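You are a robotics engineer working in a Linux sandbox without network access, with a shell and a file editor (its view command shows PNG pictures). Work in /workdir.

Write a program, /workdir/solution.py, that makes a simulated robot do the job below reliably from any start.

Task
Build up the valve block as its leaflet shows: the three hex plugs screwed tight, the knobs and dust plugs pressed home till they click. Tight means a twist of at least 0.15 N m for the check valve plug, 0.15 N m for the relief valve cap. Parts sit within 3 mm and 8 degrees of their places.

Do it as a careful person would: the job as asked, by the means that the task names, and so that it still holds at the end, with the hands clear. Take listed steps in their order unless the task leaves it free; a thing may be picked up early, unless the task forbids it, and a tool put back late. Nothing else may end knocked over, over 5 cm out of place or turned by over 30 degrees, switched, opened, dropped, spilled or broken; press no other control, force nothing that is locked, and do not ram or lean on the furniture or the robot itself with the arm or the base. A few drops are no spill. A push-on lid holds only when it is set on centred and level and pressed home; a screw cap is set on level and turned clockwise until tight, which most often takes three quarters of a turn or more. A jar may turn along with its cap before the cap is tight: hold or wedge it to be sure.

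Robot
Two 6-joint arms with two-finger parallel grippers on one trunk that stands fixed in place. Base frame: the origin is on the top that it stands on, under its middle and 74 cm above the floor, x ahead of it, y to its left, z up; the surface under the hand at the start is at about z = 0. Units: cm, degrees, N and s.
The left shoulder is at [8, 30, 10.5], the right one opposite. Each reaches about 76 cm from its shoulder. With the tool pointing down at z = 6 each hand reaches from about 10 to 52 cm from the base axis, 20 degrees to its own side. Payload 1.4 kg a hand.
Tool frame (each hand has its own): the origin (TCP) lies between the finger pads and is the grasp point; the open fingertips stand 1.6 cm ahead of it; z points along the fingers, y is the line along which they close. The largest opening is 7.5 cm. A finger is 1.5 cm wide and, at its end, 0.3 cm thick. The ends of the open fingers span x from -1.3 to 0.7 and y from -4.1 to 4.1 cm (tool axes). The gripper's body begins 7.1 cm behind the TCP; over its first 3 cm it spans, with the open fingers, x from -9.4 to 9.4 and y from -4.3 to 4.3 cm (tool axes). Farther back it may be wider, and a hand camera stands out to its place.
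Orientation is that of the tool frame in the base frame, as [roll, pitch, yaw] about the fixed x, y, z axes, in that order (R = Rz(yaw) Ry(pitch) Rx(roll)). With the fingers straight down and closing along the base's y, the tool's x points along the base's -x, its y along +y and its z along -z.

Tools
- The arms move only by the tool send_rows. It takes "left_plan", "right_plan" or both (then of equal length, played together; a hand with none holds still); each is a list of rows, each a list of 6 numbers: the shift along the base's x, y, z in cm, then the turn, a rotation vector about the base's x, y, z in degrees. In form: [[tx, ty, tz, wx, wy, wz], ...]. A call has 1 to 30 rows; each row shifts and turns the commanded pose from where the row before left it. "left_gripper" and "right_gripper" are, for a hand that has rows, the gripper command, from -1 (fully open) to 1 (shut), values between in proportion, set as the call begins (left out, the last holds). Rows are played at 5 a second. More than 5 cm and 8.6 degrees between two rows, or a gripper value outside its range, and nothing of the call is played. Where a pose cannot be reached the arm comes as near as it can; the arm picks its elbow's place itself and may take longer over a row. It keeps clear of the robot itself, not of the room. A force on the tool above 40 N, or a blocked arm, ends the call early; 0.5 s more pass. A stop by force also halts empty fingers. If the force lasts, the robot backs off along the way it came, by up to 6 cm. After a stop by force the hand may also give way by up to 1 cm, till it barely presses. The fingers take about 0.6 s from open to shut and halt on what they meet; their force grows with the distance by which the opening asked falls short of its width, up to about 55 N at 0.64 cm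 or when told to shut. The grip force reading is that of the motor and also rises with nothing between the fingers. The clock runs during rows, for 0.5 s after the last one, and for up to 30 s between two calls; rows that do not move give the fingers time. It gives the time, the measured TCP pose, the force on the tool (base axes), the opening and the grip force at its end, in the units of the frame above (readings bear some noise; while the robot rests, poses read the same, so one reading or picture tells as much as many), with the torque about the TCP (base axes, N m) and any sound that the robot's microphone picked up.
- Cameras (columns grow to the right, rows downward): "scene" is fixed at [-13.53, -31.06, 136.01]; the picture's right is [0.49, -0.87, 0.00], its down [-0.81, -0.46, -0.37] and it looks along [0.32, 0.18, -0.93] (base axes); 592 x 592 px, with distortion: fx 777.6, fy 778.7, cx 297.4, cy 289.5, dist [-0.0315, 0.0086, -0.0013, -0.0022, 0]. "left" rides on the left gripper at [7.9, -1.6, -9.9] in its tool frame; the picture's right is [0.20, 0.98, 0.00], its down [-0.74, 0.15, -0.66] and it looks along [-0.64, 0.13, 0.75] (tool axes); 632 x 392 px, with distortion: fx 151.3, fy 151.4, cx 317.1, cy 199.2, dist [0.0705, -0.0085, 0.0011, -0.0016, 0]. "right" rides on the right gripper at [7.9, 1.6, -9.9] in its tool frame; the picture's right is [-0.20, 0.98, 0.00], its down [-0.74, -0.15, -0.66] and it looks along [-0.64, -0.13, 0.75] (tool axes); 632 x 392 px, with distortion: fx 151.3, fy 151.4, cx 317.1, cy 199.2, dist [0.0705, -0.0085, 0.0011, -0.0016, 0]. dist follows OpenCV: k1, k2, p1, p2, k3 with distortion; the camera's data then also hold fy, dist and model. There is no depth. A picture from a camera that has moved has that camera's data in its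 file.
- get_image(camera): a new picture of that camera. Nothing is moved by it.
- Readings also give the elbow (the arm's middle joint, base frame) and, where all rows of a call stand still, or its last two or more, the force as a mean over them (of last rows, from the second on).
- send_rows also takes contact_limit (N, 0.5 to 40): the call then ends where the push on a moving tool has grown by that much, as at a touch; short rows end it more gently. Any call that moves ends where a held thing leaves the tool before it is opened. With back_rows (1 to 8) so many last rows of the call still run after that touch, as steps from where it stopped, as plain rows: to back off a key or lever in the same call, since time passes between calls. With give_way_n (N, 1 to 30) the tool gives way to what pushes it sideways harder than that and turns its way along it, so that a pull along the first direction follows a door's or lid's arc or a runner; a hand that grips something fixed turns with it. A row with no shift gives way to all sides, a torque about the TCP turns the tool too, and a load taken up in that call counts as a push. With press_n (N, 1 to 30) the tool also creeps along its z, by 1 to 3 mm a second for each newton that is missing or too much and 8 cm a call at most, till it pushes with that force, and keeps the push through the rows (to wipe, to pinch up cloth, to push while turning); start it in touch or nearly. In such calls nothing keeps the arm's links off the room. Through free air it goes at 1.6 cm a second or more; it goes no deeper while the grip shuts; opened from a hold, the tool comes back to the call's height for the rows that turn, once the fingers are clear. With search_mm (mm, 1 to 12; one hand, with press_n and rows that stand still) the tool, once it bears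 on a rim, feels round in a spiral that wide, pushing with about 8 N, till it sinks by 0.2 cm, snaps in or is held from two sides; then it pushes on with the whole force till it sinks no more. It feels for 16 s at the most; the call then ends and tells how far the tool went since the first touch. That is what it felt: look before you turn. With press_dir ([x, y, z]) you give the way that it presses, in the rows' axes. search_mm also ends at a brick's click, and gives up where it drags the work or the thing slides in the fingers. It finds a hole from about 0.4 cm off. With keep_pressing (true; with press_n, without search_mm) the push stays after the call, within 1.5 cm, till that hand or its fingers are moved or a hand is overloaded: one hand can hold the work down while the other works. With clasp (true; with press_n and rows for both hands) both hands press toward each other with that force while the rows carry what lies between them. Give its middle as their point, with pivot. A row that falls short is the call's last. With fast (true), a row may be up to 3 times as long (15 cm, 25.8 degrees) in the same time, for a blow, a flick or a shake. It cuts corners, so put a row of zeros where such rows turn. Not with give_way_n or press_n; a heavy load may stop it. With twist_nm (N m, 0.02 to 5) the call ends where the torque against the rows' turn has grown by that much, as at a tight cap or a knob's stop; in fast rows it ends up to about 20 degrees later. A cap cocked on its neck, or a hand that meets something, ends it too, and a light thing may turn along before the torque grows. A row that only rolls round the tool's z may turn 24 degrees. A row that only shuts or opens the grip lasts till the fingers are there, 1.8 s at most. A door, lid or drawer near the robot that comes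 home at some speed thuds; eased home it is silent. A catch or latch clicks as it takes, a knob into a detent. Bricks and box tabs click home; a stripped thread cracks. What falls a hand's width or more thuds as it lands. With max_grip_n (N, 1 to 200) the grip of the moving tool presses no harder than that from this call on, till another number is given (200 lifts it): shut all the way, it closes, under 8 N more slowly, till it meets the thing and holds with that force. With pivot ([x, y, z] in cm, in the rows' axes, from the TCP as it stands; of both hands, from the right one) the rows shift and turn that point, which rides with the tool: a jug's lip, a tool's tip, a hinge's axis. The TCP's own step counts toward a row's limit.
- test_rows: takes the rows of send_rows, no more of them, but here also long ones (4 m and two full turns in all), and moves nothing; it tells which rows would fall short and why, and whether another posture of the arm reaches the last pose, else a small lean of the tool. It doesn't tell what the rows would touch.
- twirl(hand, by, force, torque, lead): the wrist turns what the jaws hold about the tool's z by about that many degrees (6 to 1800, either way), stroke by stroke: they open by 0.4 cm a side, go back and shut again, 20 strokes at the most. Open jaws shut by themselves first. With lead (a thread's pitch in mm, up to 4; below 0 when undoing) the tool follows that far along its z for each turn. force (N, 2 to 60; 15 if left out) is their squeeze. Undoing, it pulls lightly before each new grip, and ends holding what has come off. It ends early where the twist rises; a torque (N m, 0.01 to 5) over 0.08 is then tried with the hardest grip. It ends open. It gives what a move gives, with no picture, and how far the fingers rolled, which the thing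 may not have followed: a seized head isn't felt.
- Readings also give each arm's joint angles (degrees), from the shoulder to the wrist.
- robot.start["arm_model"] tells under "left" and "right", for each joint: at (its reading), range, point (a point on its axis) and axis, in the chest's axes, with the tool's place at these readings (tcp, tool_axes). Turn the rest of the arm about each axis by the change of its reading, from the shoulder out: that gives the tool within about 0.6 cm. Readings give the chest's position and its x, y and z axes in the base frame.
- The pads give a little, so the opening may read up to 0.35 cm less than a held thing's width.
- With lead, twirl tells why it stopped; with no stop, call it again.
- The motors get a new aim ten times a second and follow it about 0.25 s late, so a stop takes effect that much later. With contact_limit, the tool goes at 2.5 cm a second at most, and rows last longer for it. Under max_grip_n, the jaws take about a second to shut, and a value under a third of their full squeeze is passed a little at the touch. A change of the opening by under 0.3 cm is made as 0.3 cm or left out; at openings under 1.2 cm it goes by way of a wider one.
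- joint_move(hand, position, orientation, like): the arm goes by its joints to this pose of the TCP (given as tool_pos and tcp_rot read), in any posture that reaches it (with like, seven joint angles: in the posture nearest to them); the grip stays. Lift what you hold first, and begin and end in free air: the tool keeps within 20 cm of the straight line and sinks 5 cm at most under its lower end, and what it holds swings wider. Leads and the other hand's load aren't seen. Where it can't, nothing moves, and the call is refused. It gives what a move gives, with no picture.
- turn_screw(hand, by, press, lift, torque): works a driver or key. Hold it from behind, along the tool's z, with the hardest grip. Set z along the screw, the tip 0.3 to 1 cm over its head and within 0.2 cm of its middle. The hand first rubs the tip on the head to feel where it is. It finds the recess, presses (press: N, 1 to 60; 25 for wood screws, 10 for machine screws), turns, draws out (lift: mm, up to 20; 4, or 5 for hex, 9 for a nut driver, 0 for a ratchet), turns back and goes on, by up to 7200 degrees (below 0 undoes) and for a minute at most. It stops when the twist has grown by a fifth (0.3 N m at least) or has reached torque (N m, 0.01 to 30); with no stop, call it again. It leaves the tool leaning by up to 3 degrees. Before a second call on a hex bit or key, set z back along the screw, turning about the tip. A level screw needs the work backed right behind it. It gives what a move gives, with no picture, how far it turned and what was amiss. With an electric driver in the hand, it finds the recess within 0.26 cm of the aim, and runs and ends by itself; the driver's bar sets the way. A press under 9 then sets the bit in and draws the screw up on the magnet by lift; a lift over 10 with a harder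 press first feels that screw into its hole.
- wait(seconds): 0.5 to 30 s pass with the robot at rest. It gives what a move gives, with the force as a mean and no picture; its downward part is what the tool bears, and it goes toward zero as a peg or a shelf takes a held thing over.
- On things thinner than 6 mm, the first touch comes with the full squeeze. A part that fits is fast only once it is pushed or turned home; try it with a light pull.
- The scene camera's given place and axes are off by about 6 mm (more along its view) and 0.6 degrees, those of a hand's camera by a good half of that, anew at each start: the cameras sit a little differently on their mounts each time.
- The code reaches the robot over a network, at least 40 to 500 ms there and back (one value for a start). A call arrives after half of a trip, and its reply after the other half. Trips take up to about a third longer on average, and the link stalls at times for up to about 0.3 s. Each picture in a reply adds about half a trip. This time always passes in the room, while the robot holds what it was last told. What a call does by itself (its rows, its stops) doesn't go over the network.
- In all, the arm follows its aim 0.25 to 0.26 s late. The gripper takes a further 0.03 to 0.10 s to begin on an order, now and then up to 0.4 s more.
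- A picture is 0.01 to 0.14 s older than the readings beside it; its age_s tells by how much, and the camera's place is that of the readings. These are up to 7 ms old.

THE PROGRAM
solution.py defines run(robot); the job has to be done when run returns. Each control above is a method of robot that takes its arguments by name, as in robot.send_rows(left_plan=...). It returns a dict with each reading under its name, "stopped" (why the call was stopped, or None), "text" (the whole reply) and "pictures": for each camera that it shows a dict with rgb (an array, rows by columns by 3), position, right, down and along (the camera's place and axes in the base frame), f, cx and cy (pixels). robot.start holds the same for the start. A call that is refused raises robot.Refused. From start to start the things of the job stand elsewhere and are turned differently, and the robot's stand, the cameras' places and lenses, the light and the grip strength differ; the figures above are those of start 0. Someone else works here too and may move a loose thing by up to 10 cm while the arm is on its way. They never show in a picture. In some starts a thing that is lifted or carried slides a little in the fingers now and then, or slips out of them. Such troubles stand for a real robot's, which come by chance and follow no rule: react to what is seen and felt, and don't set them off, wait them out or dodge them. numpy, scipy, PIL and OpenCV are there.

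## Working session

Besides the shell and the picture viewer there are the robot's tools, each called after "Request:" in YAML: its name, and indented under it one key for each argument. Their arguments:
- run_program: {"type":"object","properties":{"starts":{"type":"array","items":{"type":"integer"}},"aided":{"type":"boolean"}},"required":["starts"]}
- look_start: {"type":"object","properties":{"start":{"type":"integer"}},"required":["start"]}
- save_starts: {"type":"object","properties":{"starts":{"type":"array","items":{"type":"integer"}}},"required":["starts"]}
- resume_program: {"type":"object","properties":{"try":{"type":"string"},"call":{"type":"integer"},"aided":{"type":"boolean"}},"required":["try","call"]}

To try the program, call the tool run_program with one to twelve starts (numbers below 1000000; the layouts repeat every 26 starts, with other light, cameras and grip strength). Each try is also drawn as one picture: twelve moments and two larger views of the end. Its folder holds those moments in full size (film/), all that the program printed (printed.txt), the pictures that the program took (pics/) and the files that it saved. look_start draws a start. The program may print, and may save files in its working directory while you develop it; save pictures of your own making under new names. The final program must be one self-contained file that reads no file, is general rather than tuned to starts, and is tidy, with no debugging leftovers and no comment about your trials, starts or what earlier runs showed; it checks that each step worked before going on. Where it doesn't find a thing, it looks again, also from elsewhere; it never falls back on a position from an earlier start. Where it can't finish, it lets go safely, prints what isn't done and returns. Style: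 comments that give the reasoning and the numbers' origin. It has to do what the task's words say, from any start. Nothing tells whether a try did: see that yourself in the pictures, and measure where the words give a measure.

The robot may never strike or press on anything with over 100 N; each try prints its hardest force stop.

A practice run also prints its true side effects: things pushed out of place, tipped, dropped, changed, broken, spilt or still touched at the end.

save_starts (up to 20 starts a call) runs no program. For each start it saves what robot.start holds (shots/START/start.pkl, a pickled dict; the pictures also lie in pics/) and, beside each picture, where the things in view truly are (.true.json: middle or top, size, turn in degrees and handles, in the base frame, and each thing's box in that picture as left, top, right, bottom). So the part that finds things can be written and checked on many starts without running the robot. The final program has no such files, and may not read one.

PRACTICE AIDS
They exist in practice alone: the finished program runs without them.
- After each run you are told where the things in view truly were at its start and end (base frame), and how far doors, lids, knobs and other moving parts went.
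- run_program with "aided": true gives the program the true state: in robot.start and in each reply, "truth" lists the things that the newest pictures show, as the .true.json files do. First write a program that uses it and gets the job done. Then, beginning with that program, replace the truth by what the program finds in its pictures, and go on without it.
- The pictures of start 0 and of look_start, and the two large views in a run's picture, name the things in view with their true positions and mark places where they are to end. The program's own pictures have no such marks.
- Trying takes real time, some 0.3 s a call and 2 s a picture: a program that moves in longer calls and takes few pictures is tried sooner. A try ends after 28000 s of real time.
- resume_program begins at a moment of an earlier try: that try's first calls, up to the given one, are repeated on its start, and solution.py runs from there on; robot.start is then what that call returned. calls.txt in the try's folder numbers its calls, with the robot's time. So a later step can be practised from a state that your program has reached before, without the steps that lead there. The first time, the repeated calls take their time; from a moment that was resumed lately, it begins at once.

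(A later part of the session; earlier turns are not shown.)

```bash
cd /workdir && cat src/30_block.py src/40_parts.py
```

```text
# ---------------------------------------------------------------------------------------------
# The block, and the calibration of the hands against it
# ---------------------------------------------------------------------------------------------

# The block's frame: origin in the middle of its top, y along its length toward the red port.
# All sizes were measured in the hand cameras' pictures.
TOP = 6.55
BLOCK_HALF = np.array([5.19, 11.79])
CHECK_BORES = [np.array([-2.4, y, 0.0]) for y in (6.6, -6.6)]
RELIEF_BORE = np.array([-2.4, 0.0, 0.0])
SPOOL_BORES = [np.array([2.7, y, 0.0]) for y in (3.3, -3.3)]
PORTS = {"red": np.array([2.7, 9.5, 0.0]), "blue": np.array([2.7, -9.5, 0.0])}
SEAT = 0.52  # depth of the O-ring seats round the three valve bores


def channel(view, name):
    """The picture as one number a pixel, which is high on what the name says."""
    if name not in view.cache:
        red, green, blue = np.moveaxis(view.rgb.astype(np.float32), -1, 0)
        light = (red + green + blue) / 3
        view.cache.update(light=light, dark=-light, red=red - green, blue=blue - red,
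                          metal=light - 1.5 * (red - blue), finger=-light - 0.5 * (red - blue),
                          wood=red + green - 1.5 * blue)
    return view.cache[name]


class Outline:
    """Points on a thing's edges, with each edge's direction, its outside and its channel."""

    def __init__(self):
        self.points, self.along, self.outward = (np.zeros((0, 3)) for _ in range(3))
        self.channels = np.zeros(0, str)

    def add(self, points, along, outward, name):
        self.points = np.vstack([self.points, points])
        self.along = np.vstack([self.along, np.broadcast_to(along, points.shape)])
        self.outward = np.vstack([self.outward, np.broadcast_to(outward, points.shape)])
        self.channels = np.r_[self.channels, [name] * len(points)]

    def posed(self, origin, axes):
        other = copy.copy(self)
        other.points = origin + self.points @ axes.T
        other.along, other.outward = self.along @ axes.T, self.outward @ axes.T
        return other

    def search(self, view, reach):
        """For each point the edge within reach (px) across it: its pixel, normal and contrast."""
        pixels = view.pixel(self.points)
        along = view.pixel(self.points + 0.02 * self.along) - pixels
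        normal = unit(np.c_[along[:, 1], -along[:, 0]])
        outward = view.pixel(self.points + 0.05 * self.outward) - pixels
        normal *= np.sign((outward * normal).sum(1))[:, None]
        steps = np.arange(-reach - 1, reach + 1.01, 0.25)
        track = pixels[:, None] + normal[:, None] * steps[:, None]
        profile = np.zeros(track.shape[:2])
        for name in set(self.channels):
            profile[self.channels == name] = sample(channel(view, name),
                                                    track[self.channels == name])
        fall, steps = profile[:, :-6] - profile[:, 6:], steps[3:-3]
        contrast = fall / (sample(channel(view, "light"), track)[:, 3:-3] + 15)
        best = (contrast * np.exp(-0.5 * (steps / reach) ** 2)).argmax(1)
        each = np.arange(len(best))
        for _ in range(4):  # climb to the slope's own peak
            best = np.clip(best, 1, len(steps) - 2)
            best = best + np.sign(fall[each, best + 1] - fall[each, best - 1]).astype(int) * (
                np.maximum(fall[each, best + 1], fall[each, best - 1]) > fall[each, best])
        best = np.clip(best, 1, len(steps) - 2)
        before, peak, after = (fall[each, best + i] for i in (-1, 0, 1))
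        fine = np.clip(0.5 * (before - after) / np.minimum(before - 2 * peak + after, -1e-6), -1, 1)
        return pixels + normal * (steps[best] + 0.25 * fine)[:, None], normal, contrast[each, best]


def block_outline():
    outline, ring = Outline(), circle(24)
    tangent = np.cross(UP, ring)
    for name, port in PORTS.items():
        outline.add(port + 1.55 * ring, tangent, ring, name)
        outline.add(port + 1.03 * ring, tangent, -ring, name)
    for bore in SPOOL_BORES:
        outline.add(bore - 0.1 * UP + 0.83 * ring, tangent, ring, "dark")
    for bore, radius in zip(CHECK_BORES + [RELIEF_BORE], (1.05, 1.05, 1.25)):
        outline.add(bore - SEAT * UP + radius * ring, tangent, ring, "dark")
    for across, count in ((0, 40), (1, 20)):
        normal, along = np.eye(3)[across], np.eye(3)[1 - across]
        run = np.linspace(-1, 1, count)[:, None] * (BLOCK_HALF[1 - across] - 0.5) * along
        for sign in (-1, 1):
            outline.add(run + sign * BLOCK_HALF[across] * normal, along, sign * normal, "metal")
    outline.points[:, 2] -= 0.013 * outline.points[:, 0]  # how the edges show, against the arms
    return outline


def finger_outline(opening):
    """The fingers' edges as the hand's own camera sees them, in the tool frame."""
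    def front_edge(z, sign):
        return np.c_[FRONT + 0.028 * (TIP - z), sign * (opening / 2 + finger_at(z)[1]), z]

    def back_edge(z, sign):
        flare = np.interp(-z, [-0.5, 1.0, 2.5], [-0.035, 0.02, 0.11])
        return np.c_[finger_at(z)[0], sign * (opening / 2 + flare), z]

    outline = Outline()
    for sign in (-1, 1):
        z = np.linspace(1.3, -4.2, 24)
        outline.add(front_edge(z, sign), (front_edge(z + 0.02, sign) - front_edge(z, sign)) * 50,
                    [0, sign, 0], "finger")
        outline.add(np.tile([0.61, sign * (opening / 2 + 0.1), 1.57], (3, 1)), [0, 1, 0], UP,
                    "finger")
        if opening > 4.5:  # only then does the camera look at both inner faces
            z = np.linspace(1.3, -2.4, 14)
            outline.add(back_edge(z, sign), (back_edge(z + 0.02, sign) - back_edge(z, sign)) * 50,
                        [0, -sign, 0], "finger")
    return outline


def fill_hull(mask, pixels):
    hull = cv2.convexHull(np.clip(pixels, -2000, 2000).astype(np.float32))
    cv2.fillConvexPoly(mask, np.round(hull * 16).astype(np.int32), 1, shift=4)


def hand_mask(arm, opening, grow=2):
    """The pixels of a hand camera that its own hand covers."""
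    local = arm.in_tool(arm.lens)
    mask = np.zeros(local.rgb.shape[:2], np.uint8)
    for sign in (-1, 1):
        levels = [[[x, sign * (opening / 2 + y), z] for x in (FRONT + 0.028 * (TIP - z), back)
                   for y in (0, thick)] for z, back, thick in FINGER]
        for upper, lower in zip(levels, levels[1:]):
            fill_hull(mask, local.pixel(upper + lower))
    fill_hull(mask, local.pixel([[x, y, z] for x in (1.0, -9.4) for y in (-6.2, 6.2)
                                 for z in (-5.4, -9.0, -13.0)]))
    return cv2.dilate(mask, np.ones((2 * grow + 1,) * 2, np.uint8)) if grow else mask


def lookup(mask, pixels):
    """A mask's values at pixels; pixels outside take the nearest border's."""
    index = np.clip(np.round(pixels).astype(int), 0, np.array(mask.shape[1::-1]) - 1)
    return mask[index[..., 1], index[..., 0]]


class Block:
    """The block's pose, and the fit of a camera's pose to its edges."""

    OUTLINE = block_outline()

    def __init__(self, x, y, heading):
        self.place(x, y, heading)

    def place(self, x, y, heading):
        self.origin, self.heading = np.array([x, y, TOP]), heading
        self.axes = turn([0, 0, heading])
        self.outline = self.OUTLINE.posed(self.origin, self.axes)

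    def point(self, local):
        return self.origin + np.asarray(local) @ self.axes.T

    def local(self, point):
        return (np.asarray(point) - self.origin) @ self.axes

    def in_sight(self, view, hidden=None):
        """Which outline points the view can show; a seat's rim hides the near side of a bore."""
        points = self.outline.points
        seen = view.holds(points)
        if hidden is not None:
            seen &= lookup(hidden, view.pixel(points)) == 0
        toward = (view.eye - points) / np.maximum(view.eye[2] - points[:, 2:], 0.1)
        slant = (toward * self.outline.outward).sum(1)
        return seen & ~((points[:, 2] < TOP - 0.3) & (slant > 0.8))

    def fit(self, view, hidden=None, reaches=(4, 2.5, 1.5), spread=(0.15, 0.4)):
        """Moves the camera till the outline lies on the picture's edges.

        spread is how far (cm, degrees) its pose may be off. Gives the moved view, the number
        of points that agree to 0.7 px, and their share of those in sight.
        """
        start, step = view, np.zeros(6)
        scale = np.repeat(spread, 3)
        for reach in reaches:
            seen = self.in_sight(view, hidden)
            found, normal, contrast = self.outline.search(view, reach)
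            use = seen & (contrast > 0.08)
            if use.sum() < 30:
                return start, 0, 0.0
            points, found, normal = self.outline.points[use], found[use], normal[use]

            def misfit(trial):
                off = ((start.moved(trial, start.eye).pixel(points) - found) * normal).sum(1)
                soft = reach / 5
                return np.r_[np.sign(off) * soft * np.sqrt(np.log1p((off / soft) ** 2)),
                             0.5 * trial / scale]

            step = least_squares(misfit, step, x_scale=scale, max_nfev=12).x
            view = start.moved(step, start.eye)
        agree = int((np.abs(((view.pixel(points) - found) * normal).sum(1)) < 0.7).sum())
        return view, agree, agree / seen.sum()


def blobs(mask, least):
    count, _, stats, centres = cv2.connectedComponentsWithStats(mask.astype(np.uint8))
    return [centres[i] for i in range(1, count) if stats[i, cv2.CC_STAT_AREA] >= least]


def spot_block(view, hidden=None):
    """The block as this view's camera pose puts it, or None.

    Each red and blue spot about as far apart as the ports is tried against the whole outline.
    """
    light = channel(view, "light") + 15
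    spots = {}
    for name, level in (("red", 0.5), ("blue", 0.25)):
        mask = cv2.morphologyEx((channel(view, name) / light > level).astype(np.uint8),
                                cv2.MORPH_CLOSE, np.ones((3, 3), np.uint8))
        places = [view.ground(centre, TOP) for centre in blobs(mask, 12)]
        spots[name] = [place for place in places if 5 < place[0] < 45]
    best, most = None, 0
    for red in spots["red"]:
        for blue in spots["blue"]:
            if abs(norm(red - blue) - norm(PORTS["red"] - PORTS["blue"])) > 3.5:
                continue
            heading = np.degrees(np.arctan2(blue[0] - red[0], red[1] - blue[1]))
            middle = (red + blue) / 2 - turn([0, 0, heading]) @ [PORTS["red"][0], 0, 0]
            block = Block(*middle[:2], heading)
            fitted, agree, share = block.fit(view, hidden, (7, 5, 3, 2, 1.5), (1.0, 2.0))
            if share > 0.5 and agree > max(most, 130):
                best, most = (block, fitted), agree
    return best


def fit_mount(arm, views):
    """Finds how the camera sits on its mount from the fingers' edges in its pictures.

    The mounts scatter by about 0.25 cm across the view, 0.5 cm along it and 0.25 degrees.
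    """
    scale = np.array([0.25, 0.25, 0.55, 0.25, 0.25, 0.25])
    outlines = [finger_outline(view.opening) for view in views]

    def contrast(mount):
        total = 0.0
        for view, outline in zip(views, outlines):
            local = arm.in_tool(view, mount)
            pixels = local.pixel(outline.points)
            out = 2.0 * unit(local.pixel(outline.points + 0.05 * outline.outward) - pixels)
            inner, outer = (-sample(channel(view, "finger"), pixels + s * out) for s in (-1, 1))
            total += np.clip((outer - inner) / (outer + inner + 10), -0.25, 0.25).sum()
        return total

    mount = max(([x, y, z, 0, 0, 0] for x in np.arange(-0.75, 0.8, 0.25)
                 for y in np.arange(-0.75, 0.8, 0.25) for z in np.arange(-1.2, 1.3, 0.4)),
                key=lambda trial: contrast(np.array(trial, float)))
    mount = np.array(mount, float)
    for reach in (5, 3, 2, 1.5):
        edges = [outline.search(arm.in_tool(view, mount), reach)
                 for view, outline in zip(views, outlines)]

        def misfit(trial):
            off = [((arm.in_tool(view, trial).pixel(outline.points) - found) * normal).sum(1)
                   [strength > 0.15] for view, outline, (found, normal, strength)
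                   in zip(views, outlines, edges)]
            return np.concatenate(off + [0.5 * trial / scale])

        mount = least_squares(misfit, mount, x_scale=scale, loss="cauchy", f_scale=reach / 4).x
    arm.mount = mount


def calibrate(arms, block, sightings):
    """Fits the arms' errors and the block's pose to all fitted views of the block.

    A sighting is (arm, motor angles, camera position and axes in the block's frame). An arm's
    errors are its joints' offsets and the TCP's shift in the rest posture. What is left after
    this fit is about 0.06 cm and 0.16 degrees.
    """
    # Their usual sizes: degrees at the wrist, but only millimetres at the TCP.
    usual = np.array([0.25, 0.35, 0.5, 2.5, 1.3, 4.0, 0.2, 0.2, 0.2])
    stacks = []
    for arm in arms:
        own = [sighting[1:] for sighting in sightings if sighting[0] is arm]
        stacks.append([np.array(column) for column in zip(*own)])

    def adopt(trial):
        for arm, errors in zip(arms, trial[3:].reshape(-1, 9)):
            arm.offsets, arm.shift = errors[:6], np.zeros(3)
            arm.shift = arm.rest_point + errors[6:] - arm.pose(arm.rest + arm.offsets)[0]

    def misfit(trial):
        adopt(trial)
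        origin, axes = np.r_[trial[:2], TOP], turn([0, 0, trial[2]])
        parts = [(trial[3:].reshape(-1, 9) / usual).ravel()]
        for arm, stack in zip(arms, stacks):
            if stack:
                motors, eyes, looks = stack
                eye, look = arm.camera(motors + arm.offsets)
                far = np.maximum(norm(eyes) / 18, 1)[:, None] ** 2
                parts.append(((origin + eyes @ axes.T - eye) / (0.08 * far)).ravel())
                parts.append((turn_of(axes @ looks @ transposed(look)) / (0.22 * far)).ravel())
        return np.concatenate(parts)

    guess = np.concatenate([block.origin[:2], [block.heading]] + [
        np.r_[arm.offsets, arm.pose(arm.rest + arm.offsets)[0] - arm.rest_point] for arm in arms])
    found = least_squares(misfit, guess, loss="soft_l1", f_scale=2.0).x
    block.place(*found[:3])
    adopt(found)
# ---------------------------------------------------------------------------------------------
# The parts, and how they show in a picture
# ---------------------------------------------------------------------------------------------


def arc(radius, centre, low, high, steps=9):
    """Rings (height, radius) of a ball's zone between two latitudes."""
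    angle = np.radians(np.linspace(low, high, steps))
    return list(zip(centre + radius * np.sin(angle), radius * np.cos(angle)))


def tube(radius, length):
    return dict(pieces=[[(0, radius), (length, radius)]], rests=(0, 90), reversible=True,
                hole=[(0, radius - 0.2), (length, radius - 0.2)])


def torus(radius):
    outer = [(z, radius - 0.3 + r) for z, r in arc(0.3, 0.3, -90, 90, 5)]
    return dict(pieces=[outer], hole=[(z, 2 * radius - 0.6 - r) for z, r in outer], rests=(0,),
                reversible=True)


def hex_plug(thread, flange, head):
    return dict(pieces=[[(0, thread), (1.2, thread)], [(1.2, flange), (1.5, flange)],
                        [(1.5, head), (2.7, head)]], rests=(0, 109, 180))


class Kind:
    """A kind of part. All are round: convex pieces, each given by rings (height, radius).

    Heights count from the part's lower end as it is built in; rests are the tilts of its
    axis at which it can lie on a level surface.
    """

    def __init__(self, name, colour, count, pieces, rests, hole=(), reversible=False, faint=0.5):
        self.name, self.colour, self.count = name, colour, count
        self.pieces = [np.array(piece, float) for piece in pieces]
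        self.rings = np.vstack(self.pieces)
        self.hole = np.array(hole, float)
        self.length, self.radius = self.rings.max(0)
        self.rests, self.reversible, self.faint = rests, reversible, faint

    def depth(self, axis):
        """How far the part reaches below its middle when its axis points that way."""
        rise = np.asarray(axis)[..., 2:]
        return ((self.length / 2 - self.rings[:, 0]) * rise
                + self.rings[:, 1] * np.sqrt(np.maximum(1 - rise ** 2, 0))).max(-1)

    def resting_axes(self):
        axes = []
        for tilt in np.radians(self.rests):
            count = 1 if np.sin(tilt) < 0.01 else 18
            around = circle(count)[:9 if self.reversible else None]
            axes += list(np.sin(tilt) * around + np.cos(tilt) * UP)
        return axes


BALL = Kind("steel ball", "steel", 2, [arc(0.95, 0.95, -90, 90)], (0,), faint=0.25)
POPPET = Kind("relief poppet", "yellow", 1, [[(0, 0.45), (0.72, 1.15), (1.8, 1.15)]], (0, 46, 90, 180))
CHECK_SPRING = Kind("check spring", "yellow", 2, **tube(0.88, 2.0))
RELIEF_SPRING = Kind("relief spring", "red", 1, **tube(1.08, 2.7))
CHECK_RING = Kind("check valve o-ring", "black", 2, **torus(1.65))
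RELIEF_RING = Kind("relief valve o-ring", "green", 1, **torus(1.85))
CHECK_PLUG = Kind("check valve plug", "steel", 2, **hex_plug(0.95, 1.8, 1.45), faint=0.4)
RELIEF_CAP = Kind("relief valve cap", "yellow", 1, **hex_plug(1.15, 2.0, 1.65))
RETURN_SPRING = Kind("return spring", "blue", 2, **tube(0.7, 2.2))
SPOOL = Kind("valve spool", "steel", 2, [[(0, 0.78), (6.5, 0.78)], [(6.5, 0.38), (7.7, 0.38)]], (0, 90), faint=0.22)
KNOB = Kind("spool knob", "black", 2, [arc(1.4, 1.1, -52, 90)], (0, 180))
DUST_PLUGS = {
    colour: Kind(f"{colour} dust plug", colour, 1, [
        [(0, 0.9), (0.9, 0.9)], [(0.9, 1.2), (1.2, 1.2)], [(1.2, 0.8), (2.3, 0.8)]], (0, 72, 110, 180))
    for colour in PORTS}
KINDS = [BALL, POPPET, CHECK_SPRING, RELIEF_SPRING, CHECK_RING, RELIEF_RING, CHECK_PLUG, RELIEF_CAP,
         RETURN_SPRING, SPOOL, KNOB, *DUST_PLUGS.values()]


def across(axis):
    """Two unit vectors square to an axis and to each other."""
    first = unit(np.cross(axis, [1.0, 0, 0] if abs(axis[0]) < 0.8 else [0, 1.0, 0]))
    return np.array([first, np.cross(axis, first)])


class Part:
    """A part by its middle and its axis, in the base frame or, while held, in the tool frame."""

    ROUND = circle(20)[:, :2]

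    def __init__(self, kind, centre, axis=UP, match=0.0):
        self.kind, self.match = kind, match
        self.centre, self.axis = np.array(centre, float), unit(np.array(axis, float))

    def at(self, height):
        """The point of its axis at that height above its lower end."""
        return self.centre + (np.asarray(height)[..., None] - self.kind.length / 2) * self.axis

    def points(self, rings):
        return self.at(rings[:, 0])[:, None] + rings[:, 1, None, None] * (self.ROUND @ across(self.axis))

    def posed(self, origin, axes):
        return Part(self.kind, origin + axes @ self.centre, axes @ self.axis, self.match)

    def seen_from(self, origin, axes):
        return self.posed(-axes.T @ origin, axes.T)

    def rods(self):
        return [(self.at((piece[0, 0] + piece[-1, 0]) / 2), self.axis, piece[:, 1].max(),
                 (piece[-1, 0] - piece[0, 0]) / 2) for piece in self.kind.pieces]

    def balls(self):
        radius = min(self.kind.radius, self.kind.length / 2)
        heights = np.linspace(radius, self.kind.length - radius, 2 + int(self.kind.length / 2))
        return np.c_[self.at(heights), np.full(len(heights), radius)]


def ramp(value, low, high):
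    return np.clip((value - low) / (high - low), 0, 1)


def log_colours(view):
    """Red over green, green over blue, and brightness, as logarithms."""
    if "logs" not in view.cache:
        red, green, blue = cv2.split(np.log(cv2.GaussianBlur(view.rgb.astype(np.float32), (0, 0), 0.6) + 6))
        view.cache["logs"] = cv2.merge([red - green, green - blue, green])
    return view.cache["logs"]


def surroundings(image):
    """The median over some 50 pixels of an image with values from 0 to 5.6."""
    coarse = cv2.resize(image * 45, None, fx=0.25, fy=0.25, interpolation=cv2.INTER_AREA)
    median = cv2.medianBlur(np.clip(coarse + 0.5, 0, 255).astype(np.uint8), 13)
    return cv2.resize(median.astype(np.float32), image.shape[::-1]) / 45


def colour_map(view, colour):
    """How surely each pixel has that colour, from 0 to 1.

    Hues count from the bench's brown in the same camera, which takes out the colour cast.
    Against that brown, wood is 0.1 yellower and anything grey has 0.45 less of both ratios.
    """
    if "maps" not in view.cache:
        warm, sunny, light = cv2.split(log_colours(view) - np.float32([*view.arm.tint, 0]))
        maps = dict(red=ramp(warm, 0.2, 0.5), blue=ramp(-sunny, 0.4, 0.7),
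                    yellow=ramp(sunny - 0.8 * warm, 0.25, 0.55) * ramp(warm, -0.35, -0.2),
                    green=np.minimum(ramp(-warm, 0.1, 0.35), ramp(sunny, -0.05, 0.1)))
        # The fringe of a blue or green part passes through grey.
        plain = 1 - cv2.dilate(np.maximum(maps["blue"], maps["green"]), np.ones((7, 7), np.uint8))
        pale = -warm - sunny
        sheen = np.clip(surroundings(pale + 2) - 2, -0.05, 0.14)
        grey = ramp(pale - 0.8 * sheen, 0.06, 0.28) * plain
        lighter = light - surroundings(light)
        dark = ramp(-lighter, 0.3, 0.8) * plain * ramp(pale, -0.3, -0.05)
        maps.update(black=np.maximum(grey * (1 - ramp(lighter, 0.1, 0.5)), dark),
                    steel=grey * ramp(lighter, -0.8, -0.4), lighter=lighter,
                    pale=ramp(pale, 0.08, 0.25), wood=ramp(sunny, -0.02, 0.12))
        view.cache["maps"] = maps
    return view.cache["maps"][colour]


class Patch:
    """A small, straight-on, undistorted cut of a view round a point, to hold silhouettes against."""

    def __init__(self, view, centre, half, step):
        self.view, self.centre, self.step = view, centre, step
        self.range = norm(centre - view.eye)
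        self.ray = (centre - view.eye) / self.range
        self.plane = across(self.ray)
        self.half = int(half / step)
        grid = np.arange(-self.half, self.half + 1) * step
        self.points = centre + grid[None, :, None] * self.plane[0] + grid[:, None, None] * self.plane[1]
        self.pixels = view.pixel(self.points).astype(np.float32)
        self.evidence = {}
        self.known = view.holds(self.points, 1).astype(np.float32)

    def cut(self, image):
        return cv2.remap(image, self.pixels, None, cv2.INTER_LINEAR, borderMode=cv2.BORDER_REPLICATE)

    def hide(self, mask):
        self.known *= 1 - self.cut(mask.astype(np.float32))

    def project(self, points):
        way = points - self.view.eye
        return (way @ self.plane.T) * (self.range / self.step / (way @ self.ray))[..., None] + self.half

    def silhouette(self, part):
        def drawn(rings, mask):
            corners = self.project(part.points(rings)).reshape(-1, 2) * 16
            hull = cv2.convexHull(np.round(corners).astype(np.int32))
            return cv2.fillConvexPoly(mask, hull, 255, cv2.LINE_AA, 4)

        blank = np.zeros(self.known.shape, np.uint8)
        mask = blank.copy()
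        for piece in part.kind.pieces:
            drawn(piece, mask)
        if len(part.kind.hole):
            mask = cv2.subtract(mask, np.minimum.reduce(
                [drawn(ring[None], blank.copy()) for ring in part.kind.hole]))
        # OpenCV's smooth edge lies about a pixel too far out.
        return cv2.erode(mask, cv2.getStructuringElement(cv2.MORPH_CROSS, (3, 3))) / np.float32(255)
```

```bash
cd /workdir && cat src/50_room.py src/55_find.py
```

```text
# ---------------------------------------------------------------------------------------------
# What the hands must keep clear of, and ways round it
# ---------------------------------------------------------------------------------------------

TRAY_TOP = 1.8
TRAY_HALF = np.array([11.0, 9.0, TRAY_TOP])
KIT_HALF = np.array([12.1, 11.6, TRAY_TOP])  # the tray of another kit, which stands to the left
FOOT_HALF = np.array([2.1, BLOCK_HALF[1] + 2.6, 0.8])  # the block's two feet


def box_distance(points, centre, axes, half):
    beyond = np.abs((points - centre) @ axes) - half
    return norm(np.maximum(beyond, 0)) + np.minimum(beyond.max(-1), 0)


def rod_distance(points, centre, axis, radius, half):
    along = (points - centre) @ axis
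    aside = norm(points - centre - along[..., None] * axis) - radius
    along = np.abs(along) - half
    return (np.hypot(np.maximum(aside, 0), np.maximum(along, 0))
            + np.minimum(np.maximum(aside, along), 0))


def meets_box(eye, rays, reach, centre, axes, half):
    """Which rays from the eye enter a box within that reach."""
    rays, eye = rays @ axes, (eye - centre) @ axes
    ends = np.stack([-half - eye, half - eye]) / np.where(rays == 0, 1e-9, rays)[..., None, :]
    enter, leave = ends.min(-2).max(-1), ends.max(-2).min(-1)
    return (enter < leave) & (leave > 0) & (enter < reach)


class Room:
    """The bench with all that stands on it, as boxes and rods."""

    def __init__(self, arms):
        self.arms = arms
        self.block = None
        self.trays = []  # (centre, axes, half sizes)
        self.kit = []
        self.parts = []
        self.surveyed = False
        # Until the leaflet is found, it is taken to be as near as it could stand.
        self.leaflets = [self.board(43.0, 0.0, 0.0, 120.0)]
        self.random = np.random.default_rng(0)

    @staticmethod
    def board(x, y, heading, half_width):
        """A leaflet on its stand, by the middle of its foot. It leans back by 18 degrees."""
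        axes = turn([0, 0, heading]) @ turn([0, 18, 0])
        half = np.array([5.0, half_width, 20.0])
        return np.array([x, y, 0]) + axes @ [half[0], 0, half[2] - 4], axes, half

    def boxes(self):
        boxes = self.trays + self.kit + self.leaflets
        if not self.surveyed:  # nothing on the bench is taller than a spool in its tray
            boxes = boxes + [(np.zeros(3), np.eye(3), np.array([99, 199, 8.3]))]
        if self.block is not None:
            middle, axes = self.block.origin, self.block.axes
            boxes = boxes + [
                (middle * [1, 1, 0], axes, np.r_[BLOCK_HALF, TOP]),
                (middle * [1, 1, 0], axes, FOOT_HALF),
                (middle + [0, -69, 0], np.eye(3), np.array([99, 20, 99]))]  # the bench's end wall
        return boxes

    def level(self, point):
        """The height of what a part at that place stands on."""
        flat = np.r_[point[:2], 0]
        return max([0.0] + [half[2] for centre, axes, half in self.boxes()
                            if half[2] < 8 and box_distance(flat, centre, axes, half) < 0])

    def unclear(self, view, points, level, grey=False):
        """Where a view cannot tell about parts that stand on that level.

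        That is where something is in front, and for grey parts also where grey things are behind.
        """
        way = points - view.eye
        reach, rays = norm(way), unit(way)
        if grey:
            reach = np.maximum(reach, (level - view.eye[2]) / np.minimum(rays[..., 2], -1e-3) + 0.3)
        unclear = lookup(view.hidden, view.pixel(points)) > 0
        plates = [(arm.base, np.eye(3), np.array([3.9, 10.3, 0.5])) for arm in self.arms]
        for box in self.boxes() + plates:
            if box[2][2] > level + 0.1 and not (grey and any(box is tray for tray in self.trays)):
                unclear |= meets_box(view.eye, rays, reach, box[0], box[1], box[2] + 0.15 * grey)
        for tray in self.trays if grey and level < 1 else ():
            unclear |= meets_box(view.eye, rays, norm(way), *tray)
        for centre, radius in zip(*view.bulk):
            along = rays @ (centre - view.eye)
            unclear |= ((norm(centre - view.eye) ** 2 - along ** 2 < radius ** 2)
                        & (along > 0) & (along < reach + radius * grey))
        return unclear

    def rods(self, skip=()):
        rods = [(np.zeros(3), UP, 5.0, 4.5), (np.array([-1.0, 0, 0]), UP, 3.0, 60.0)]  # the mast
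        rods += [(arm.base, UP, 5.0, 13.5) for arm in self.arms]
        for part in self.parts:
            if part not in skip:
                rods += part.rods()
        return rods

    def clearance(self, arm, joints, opening, load=None, skip=(), far=None):
        """The least gap between the arm at these joint angles (any stack) and anything else.

        The leaflet, the wall and the robot itself are known less well and count as nearer.
        """
        centres, radii = arm.balls(joints, opening, load)
        gap = centres[..., 2].copy()
        for box in self.boxes():
            gap = np.minimum(gap, box_distance(centres, *box) - (0.7 if box[2][2] > 15 else 0))
        low, high = centres.reshape(-1, 3).min(0) - 12, centres.reshape(-1, 3).max(0) + 12
        for rod in self.rods(skip):
            if (low[:2] < rod[0][:2]).all() and (rod[0][:2] < high[:2]).all():
                gap = np.minimum(gap, rod_distance(centres, *rod))
        gap = (gap - radii).min(-1)
        points = arm.chain(joints)[2]
        shoulder, elbow = points[..., 1, None, :], points[..., 2, None, :]
        hand, hand_radii = centres[..., :-4, :], radii[:-4]
        share = np.clip(((hand - shoulder) * (elbow - shoulder)).sum(-1)
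                        / norm(elbow - shoulder) ** 2, 0, 1)[..., None]
        gap = np.minimum(gap, (norm(hand - shoulder - share * (elbow - shoulder))
                               - hand_radii - 4.5).min(-1))
        # With the wrist over the arm's own foot, the least error swings the whole arm about.
        gap = np.minimum(gap, norm((points[..., 4, :] - arm.base)[..., :2]) - 8)
        for other in self.arms:
            if other is not arm:
                for centre, radius in zip(*other.bulk()):
                    gap = np.minimum(gap, (norm(centres - centre) - radii - radius - 1.5).min(-1))
        return gap

    def route(self, arm, goal, opening, margin=1.5):
        """Joint angles to pass on the way to a goal.

        The shortest way through a net of random postures; a link is checked only once a
        shortest way uses it.
        """
        start = arm.joints

        def gaps(joints):
            return self.clearance(arm, joints, opening, arm.load)

        def length(first, second):
            return norm((first - second) * [0.6, 0.6, 0.5, 0.3, 0.3, 0.15])

        ends = gaps(np.array([start, goal]))

        def passable(first, second):
            count = int(length(first, second) / 1.2) + 2
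            joints = first + np.linspace(0, 1, count)[:, None] * (second - first)
            # Near either end the arm may be as close to things as it is there.
            needed = np.minimum.reduce([np.full(count, margin)] + [
                gap - 0.15 + 0.12 * length(joints, end) for gap, end in zip(ends, (start, goal))])
            return (gaps(joints) >= needed).all()

        if passable(start, goal):
            return goal[None]
        for scatter in (0.6, 1.2, 2.0):
            vias = start + self.random.uniform(-0.4, 1.4, (300, 1)).clip(0, 1) * (goal - start)
            vias = vias + self.random.normal(size=(300, 6)) * scatter * [8, 14, 14, 12, 8, 12]
            vias = np.clip(vias, *(arm.limits.T + arm.offsets + [[3], [-3]]))
            nodes = np.vstack([start, goal, vias[gaps(vias) > margin + 0.3][:70]])
            cost = length(nodes[:, None], nodes) + 4
            checked = np.zeros(cost.shape, bool)
            for _ in range(120):
                before = dijkstra(cost, indices=1, return_predecessors=True)[1]
                if before[0] < 0:
                    break
                way = [0]
                while way[-1] != 1:
                    way.append(before[way[-1]])
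                for i, j in zip(way, way[1:]):
                    if not checked[i, j] and not passable(nodes[i], nodes[j]):
                        cost[i, j] = cost[j, i] = 0
                        break
                    checked[i, j] = checked[j, i] = True
                else:
                    return nodes[way[1:]]
        raise Trouble("there is no clear way")
# ---------------------------------------------------------------------------------------------
# Finding the trays, the leaflet and the loose parts
# ---------------------------------------------------------------------------------------------

GREYS = ("steel", "black")
SPOOL_HOLE = np.array([8.7, 0.0, 0.0])  # in a tray's frame
PEGS = [np.array([x, y, 0.0]) for x in (-8.7, 2.9) for y in (6.2, -6.2)]


def bench_tint(views, block):
    """The bare bench's hue in one camera's views, taken before and behind the block."""
    spots = block.point([[x, y, -TOP] for x in (-15, -13, -11, 10, 12, 14) for y in range(-14, 15, 2)])
    samples = []
    for view in views:
        pixels = view.pixel(spots[view.holds(spots)])
        samples.append(lookup(log_colours(view), pixels[lookup(view.hidden, pixels) == 0]))
    return np.median(np.vstack(samples), axis=0)[:2]


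class Plan:
    """A colour map of all views, laid on a level plane and seen from above."""

    STEP = 0.4

    def __init__(self, room, views, colour, height):
        self.corner = np.array([4.0, room.block.origin[1] - 50])
        x, y = np.meshgrid(np.arange(0, 58, self.STEP), np.arange(0, 120, self.STEP))
        points = np.stack([x + self.corner[0], y + self.corner[1], np.full(x.shape, height)], -1)
        total, self.weight = np.zeros(x.shape), np.zeros(x.shape)
        for view in views:
            way = points - view.eye
            pixels = view.pixel(points)
            seen = view.holds(points) & (lookup(view.hidden, pixels) == 0) & ~meets_box(
                view.eye, unit(way), norm(way), room.block.origin * [1, 1, 0], room.block.axes,
                np.r_[BLOCK_HALF, TOP] + 0.3)
            weight = seen * (way[..., 2] * 400 / norm(way) ** 3) ** 2
            total += weight * lookup(colour_map(view, colour), pixels)
            self.weight += weight
        self.values = total / (self.weight + 1e-9)

    def best_fit(self, points, signs, low, high, headings):
        """The place and heading at which the map is high at some points and low at the others."""
        signed = np.where(self.weight > 0.003, self.values - 0.5, 0).astype(np.float32)
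        first, last = ((np.array(end) - self.corner) / self.STEP for end in (low, high))
        best = (-np.inf,)
        for heading in headings:
            cells = np.round((points @ turn([0, 0, heading]).T)[:, :2] / self.STEP).astype(int)
            half = np.abs(cells).max(0)
            kernel = np.zeros(2 * half[::-1] + 1, np.float32)
            np.add.at(kernel, tuple((cells + half).T[::-1]), signs)
            score = cv2.filter2D(signed, -1, kernel, borderType=cv2.BORDER_CONSTANT)
            score = score[int(first[1]):int(last[1]), int(first[0]):int(last[0])]
            cell = np.array(np.unravel_index(score.argmax(), score.shape)[::-1]) + first.astype(int)
            best = max(best, (score.max() / len(points), *(cell * self.STEP + self.corner), heading))
        return best[1:]


def tray_outline(half):
    outline = Outline()
    for side in (0, 1):
        normal, along = np.eye(3)[side], np.eye(3)[1 - side]
        run = np.linspace(-1, 1, 30)[:, None] * (half[1 - side] - 0.6) * along + TRAY_TOP * UP
        for sign in (-1, 1):
            outline.add(run + sign * half[side] * normal, along, sign * normal, "wood")
    return outline


def fit_tray(views, half, place):
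    """A tray as a box, its edges fitted to all views from a rough place (x, y, heading)."""
    outline, place = tray_outline(half), np.array(place, float)

    def posed(trial):
        return outline.posed(np.r_[trial[:2], 0], turn([0, 0, trial[2]]))

    for reach in (6, 3, 2):
        now, edges = posed(place), []
        for view in views:
            found, normal, contrast = now.search(view, reach)
            use = (view.holds(now.points) & (lookup(view.hidden, found) == 0) & (contrast > 0.06)
                   & (norm(now.points - view.eye) < 36))
            if use.any():
                edges.append((view, use, found[use], normal[use]))

        def misfit(trial):
            points = posed(trial).points
            return np.concatenate([(trial - place) * 0.3] + [
                ((view.pixel(points[use]) - found) * normal).sum(1)
                for view, use, found, normal in edges])

        place = least_squares(misfit, place, loss="cauchy", f_scale=reach / 3).x
    return np.r_[place[:2], 0], turn([0, 0, place[2]]), half


def find_furniture(room, views):
    """Puts the three trays and the two leaflets into the room."""
    y = room.block.origin[1]
    wood, trays = Plan(room, views, "wood", TRAY_TOP), []
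    for half, low, high in ((TRAY_HALF, 15, 36), (TRAY_HALF, -40, -15), (KIT_HALF, 46, 62)):
        outline = tray_outline(half)
        gaps = np.array([-2.0, -1.2, -0.4, 0.4, 1.2, 2.0])
        points = outline.points + gaps[:, None, None] * outline.outward
        place = wood.best_fit(points.reshape(-1, 3), np.repeat(-np.sign(gaps), len(outline.points)),
                              (18, y + low), (44, y + high), np.arange(-24, 25, 2))
        trays.append(fit_tray(views, half, place))
    room.trays, (middle, axes, half) = trays[:2], trays[2]
    # The other kit's parts are low along its near side, with tall shafts farther off.
    room.kit = [trays[2], (middle, axes, np.r_[half[:2] - 0.7, 4.0]),
                (middle + axes @ [0, 7, 0], axes, np.array([half[0], 6.0, 10.5]))]
    gaps = np.array([-2.0, -1.2, -0.4, 0.4, 1.2, 2.0])
    foot = np.array([[gap, side, 0] for gap in gaps for side in np.linspace(-20.5, 20.5, 60)])
    place = Plan(room, views, "pale", 0.0).best_fit(foot, np.sign(foot[:, 0]), (38, y - 14),
                                                    (58, y + 14), np.arange(-16, 17, 1))
    room.leaflets = [room.board(*place, 22.0), room.board(middle[0] + 15, middle[1] + 22, 0, 26.0)]
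    room.surveyed = True


class Finder:
    """Keeps the room's list of loose parts true to the pictures."""

    def __init__(self, room):
        self.room = room

    def patches(self, views, centre, level, colour, half, step, most, skip=None):
        """Cuts of the views that show a place best, with what cannot be told there blanked."""
        grey = colour in GREYS and level < TOP - 0.5
        probes = centre + np.vstack([np.zeros(3), 0.7 * circle(6)])
        worth = []
        for view in views:
            way = centre - view.eye
            if norm(way) < 40 and view.holds(centre, 3):
                clear = 1 - self.room.unclear(view, probes, level, grey).mean()
                if clear > 0.5:
                    worth.append((clear / norm(way), view))
        patches = []
        for _, view in sorted(worth, key=lambda pair: -pair[0])[:most]:
            patch = Patch(view, centre, half, step)
            coarse = self.room.unclear(view, patch.points[::2, ::2], level, grey).astype(np.float32)
            patch.known *= 1 - cv2.resize(coarse, patch.known.shape)
            for part in self.room.parts:
                way = part.centre - view.eye
                near = norm(np.cross(unit(way), patch.ray)) * patch.range < half + part.kind.length
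                alike = part.kind.colour == colour or grey and part.kind.colour in GREYS
                if part is not skip and near and (alike or norm(way) < patch.range):
                    patch.known *= 1 - cv2.dilate(patch.silhouette(part), np.ones((3, 3)))
            patches.append(patch)
        return patches

    @staticmethod
    def evidence(patch, kind):
        """What each pixel adds if it is inside the part's silhouette.

        Polished steel mirrors the bench in places, so less of it needs to look grey.
        """
        if kind not in patch.evidence:
            share = patch.cut(colour_map(patch.view, kind.colour))
            patch.evidence[kind] = (share - kind.faint) * patch.known * patch.step ** 2
        return patch.evidence[kind]

    def identify(self, views, spot, level, colour, kinds=None, foot=None):
        """The kind and resting pose that explain most of that colour at a spot in the views."""
        kinds = kinds or [kind for kind in KINDS if kind.colour == colour
                          or {kind.colour, colour} <= set(GREYS)]
        centre = np.r_[spot[:2], foot + kinds[0].length / 2 if foot else level + 1.1]
        half = max(max(kind.length / 2, kind.radius) for kind in kinds) + 1.6
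        patches = self.patches(views, centre, level, colour, half, 0.12, 3)
        shifts = np.array([[x, y, 0] for x in np.arange(-1, 1.1, 0.2) for y in np.arange(-1, 1.1, 0.2)])
        best, most = None, 0.0
        for kind in kinds if patches else ():
            for axis in [UP] if foot else kind.resting_axes():
                part = Part(kind, np.r_[spot[:2], (foot or level) + kind.depth(axis)], axis)
                gain, area = np.zeros(len(shifts)), 0.0
                for patch in patches:
                    shape = patch.silhouette(part)
                    gains = cv2.matchTemplate(self.evidence(patch, kind), shape[11:-11, 11:-11], cv2.TM_CCORR)
                    # Views from far apart agree only to about 0.25 cm.
                    gains = (gains + 3 * cv2.dilate(gains, np.ones((5, 5)))) / 4
                    gain += lookup(gains, patch.project(part.centre + shifts) - patch.project(part.centre) + 11)
                    area += shape.sum() * patch.step ** 2
                if gain.max() > most:
                    most = gain.max()
                    best = Part(kind, part.centre + shifts[gain.argmax()], axis,
                                most / area / (1 - kind.faint))
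                    best.gain, best.looks = most / len(patches), len(patches)
        return best

    def seeds(self, view):
        """Spots (colour, place, level) at which the view shows something of a part's size."""
        for colour in ("red", "blue", "green", "yellow", "black", "steel"):
            mask = ((colour_map(view, colour) > 0.55) & (view.hidden == 0)).astype(np.uint8)
            _, _, stats, centres = cv2.connectedComponentsWithStats(mask)
            for area, pixel in zip(stats[1:, cv2.CC_STAT_AREA], centres[1:]):
                if not 8 <= area < 4000:
                    continue
                rays = view.ray(pixel + np.array([[0, 0], [1, 0], [0, 1]]))
                solid = norm(np.cross(rays[1] - rays[0], rays[2] - rays[0]))
                for level in (0.0, TRAY_TOP):
                    spot = view.ground(pixel, level + 1.1)
                    size = area * solid * norm(spot - view.eye) ** 2
                    if (0.35 < size < 18 and norm(spot - view.eye) < 36 and spot[0] > -2
                            and abs(self.room.level(spot) - level) < 1 and not self.off_limits(spot)
                            and not self.room.unclear(view, spot[None], level, colour in GREYS)[0]):
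                        yield colour, spot, self.room.level(spot)

    def off_limits(self, spot):
        return any(box_distance(spot * [1, 1, 0], *box) < 0 for box in self.room.kit[:1] + self.room.leaflets)

    def explained(self, view, colour, spot):
        ray = unit(spot - view.eye)
        for part in self.room.parts:
            if part.kind.colour == colour or {part.kind.colour, colour} <= set(GREYS):
                balls = part.balls()
                aside = norm(np.cross(balls[:, :3] - view.eye, ray)).min()
                if aside < part.kind.radius + 0.35:
                    return True
        return False

    def discover(self, fresh, views):
        """Adds the parts that the fresh views show and the list does not hold yet."""
        found = []
        for view in fresh:
            for colour, spot, level in self.seeds(view):
                tried = any(norm(spot - other) < 0.7 and colour == shade for shade, other, _, _ in found)
                if not tried and not self.explained(view, colour, spot):
                    found.append((colour, spot, view, self.identify(views, spot, level, colour)))
        found = [entry for entry in found if entry[3] is not None]
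        for colour, spot, view, part in sorted(found, key=lambda entry: -entry[3].gain * entry[3].match):
            if part.match > 0.25 and not self.explained(view, colour, spot) and all(
                    norm(part.centre - other.centre) > 1.2 for other in self.room.parts):
                self.room.parts.append(part)

    def look_in_trays(self, views):
        """Spools stand in a hole of their tray, and O-rings hang on its pegs."""
        for middle, axes, _ in self.room.trays:
            places = [(SPOOL, SPOOL_HOLE, 0.6)] + [
                (kind, peg, 2.6) for peg in PEGS for kind in (CHECK_RING, RELIEF_RING)]
            for kind, place, level in places:
                spot = middle + axes @ place
                part = self.identify(views, spot, TRAY_TOP, kind.colour, [kind], level)
                if part is not None and part.match > 0.2:
                    self.room.parts.append(part)
```

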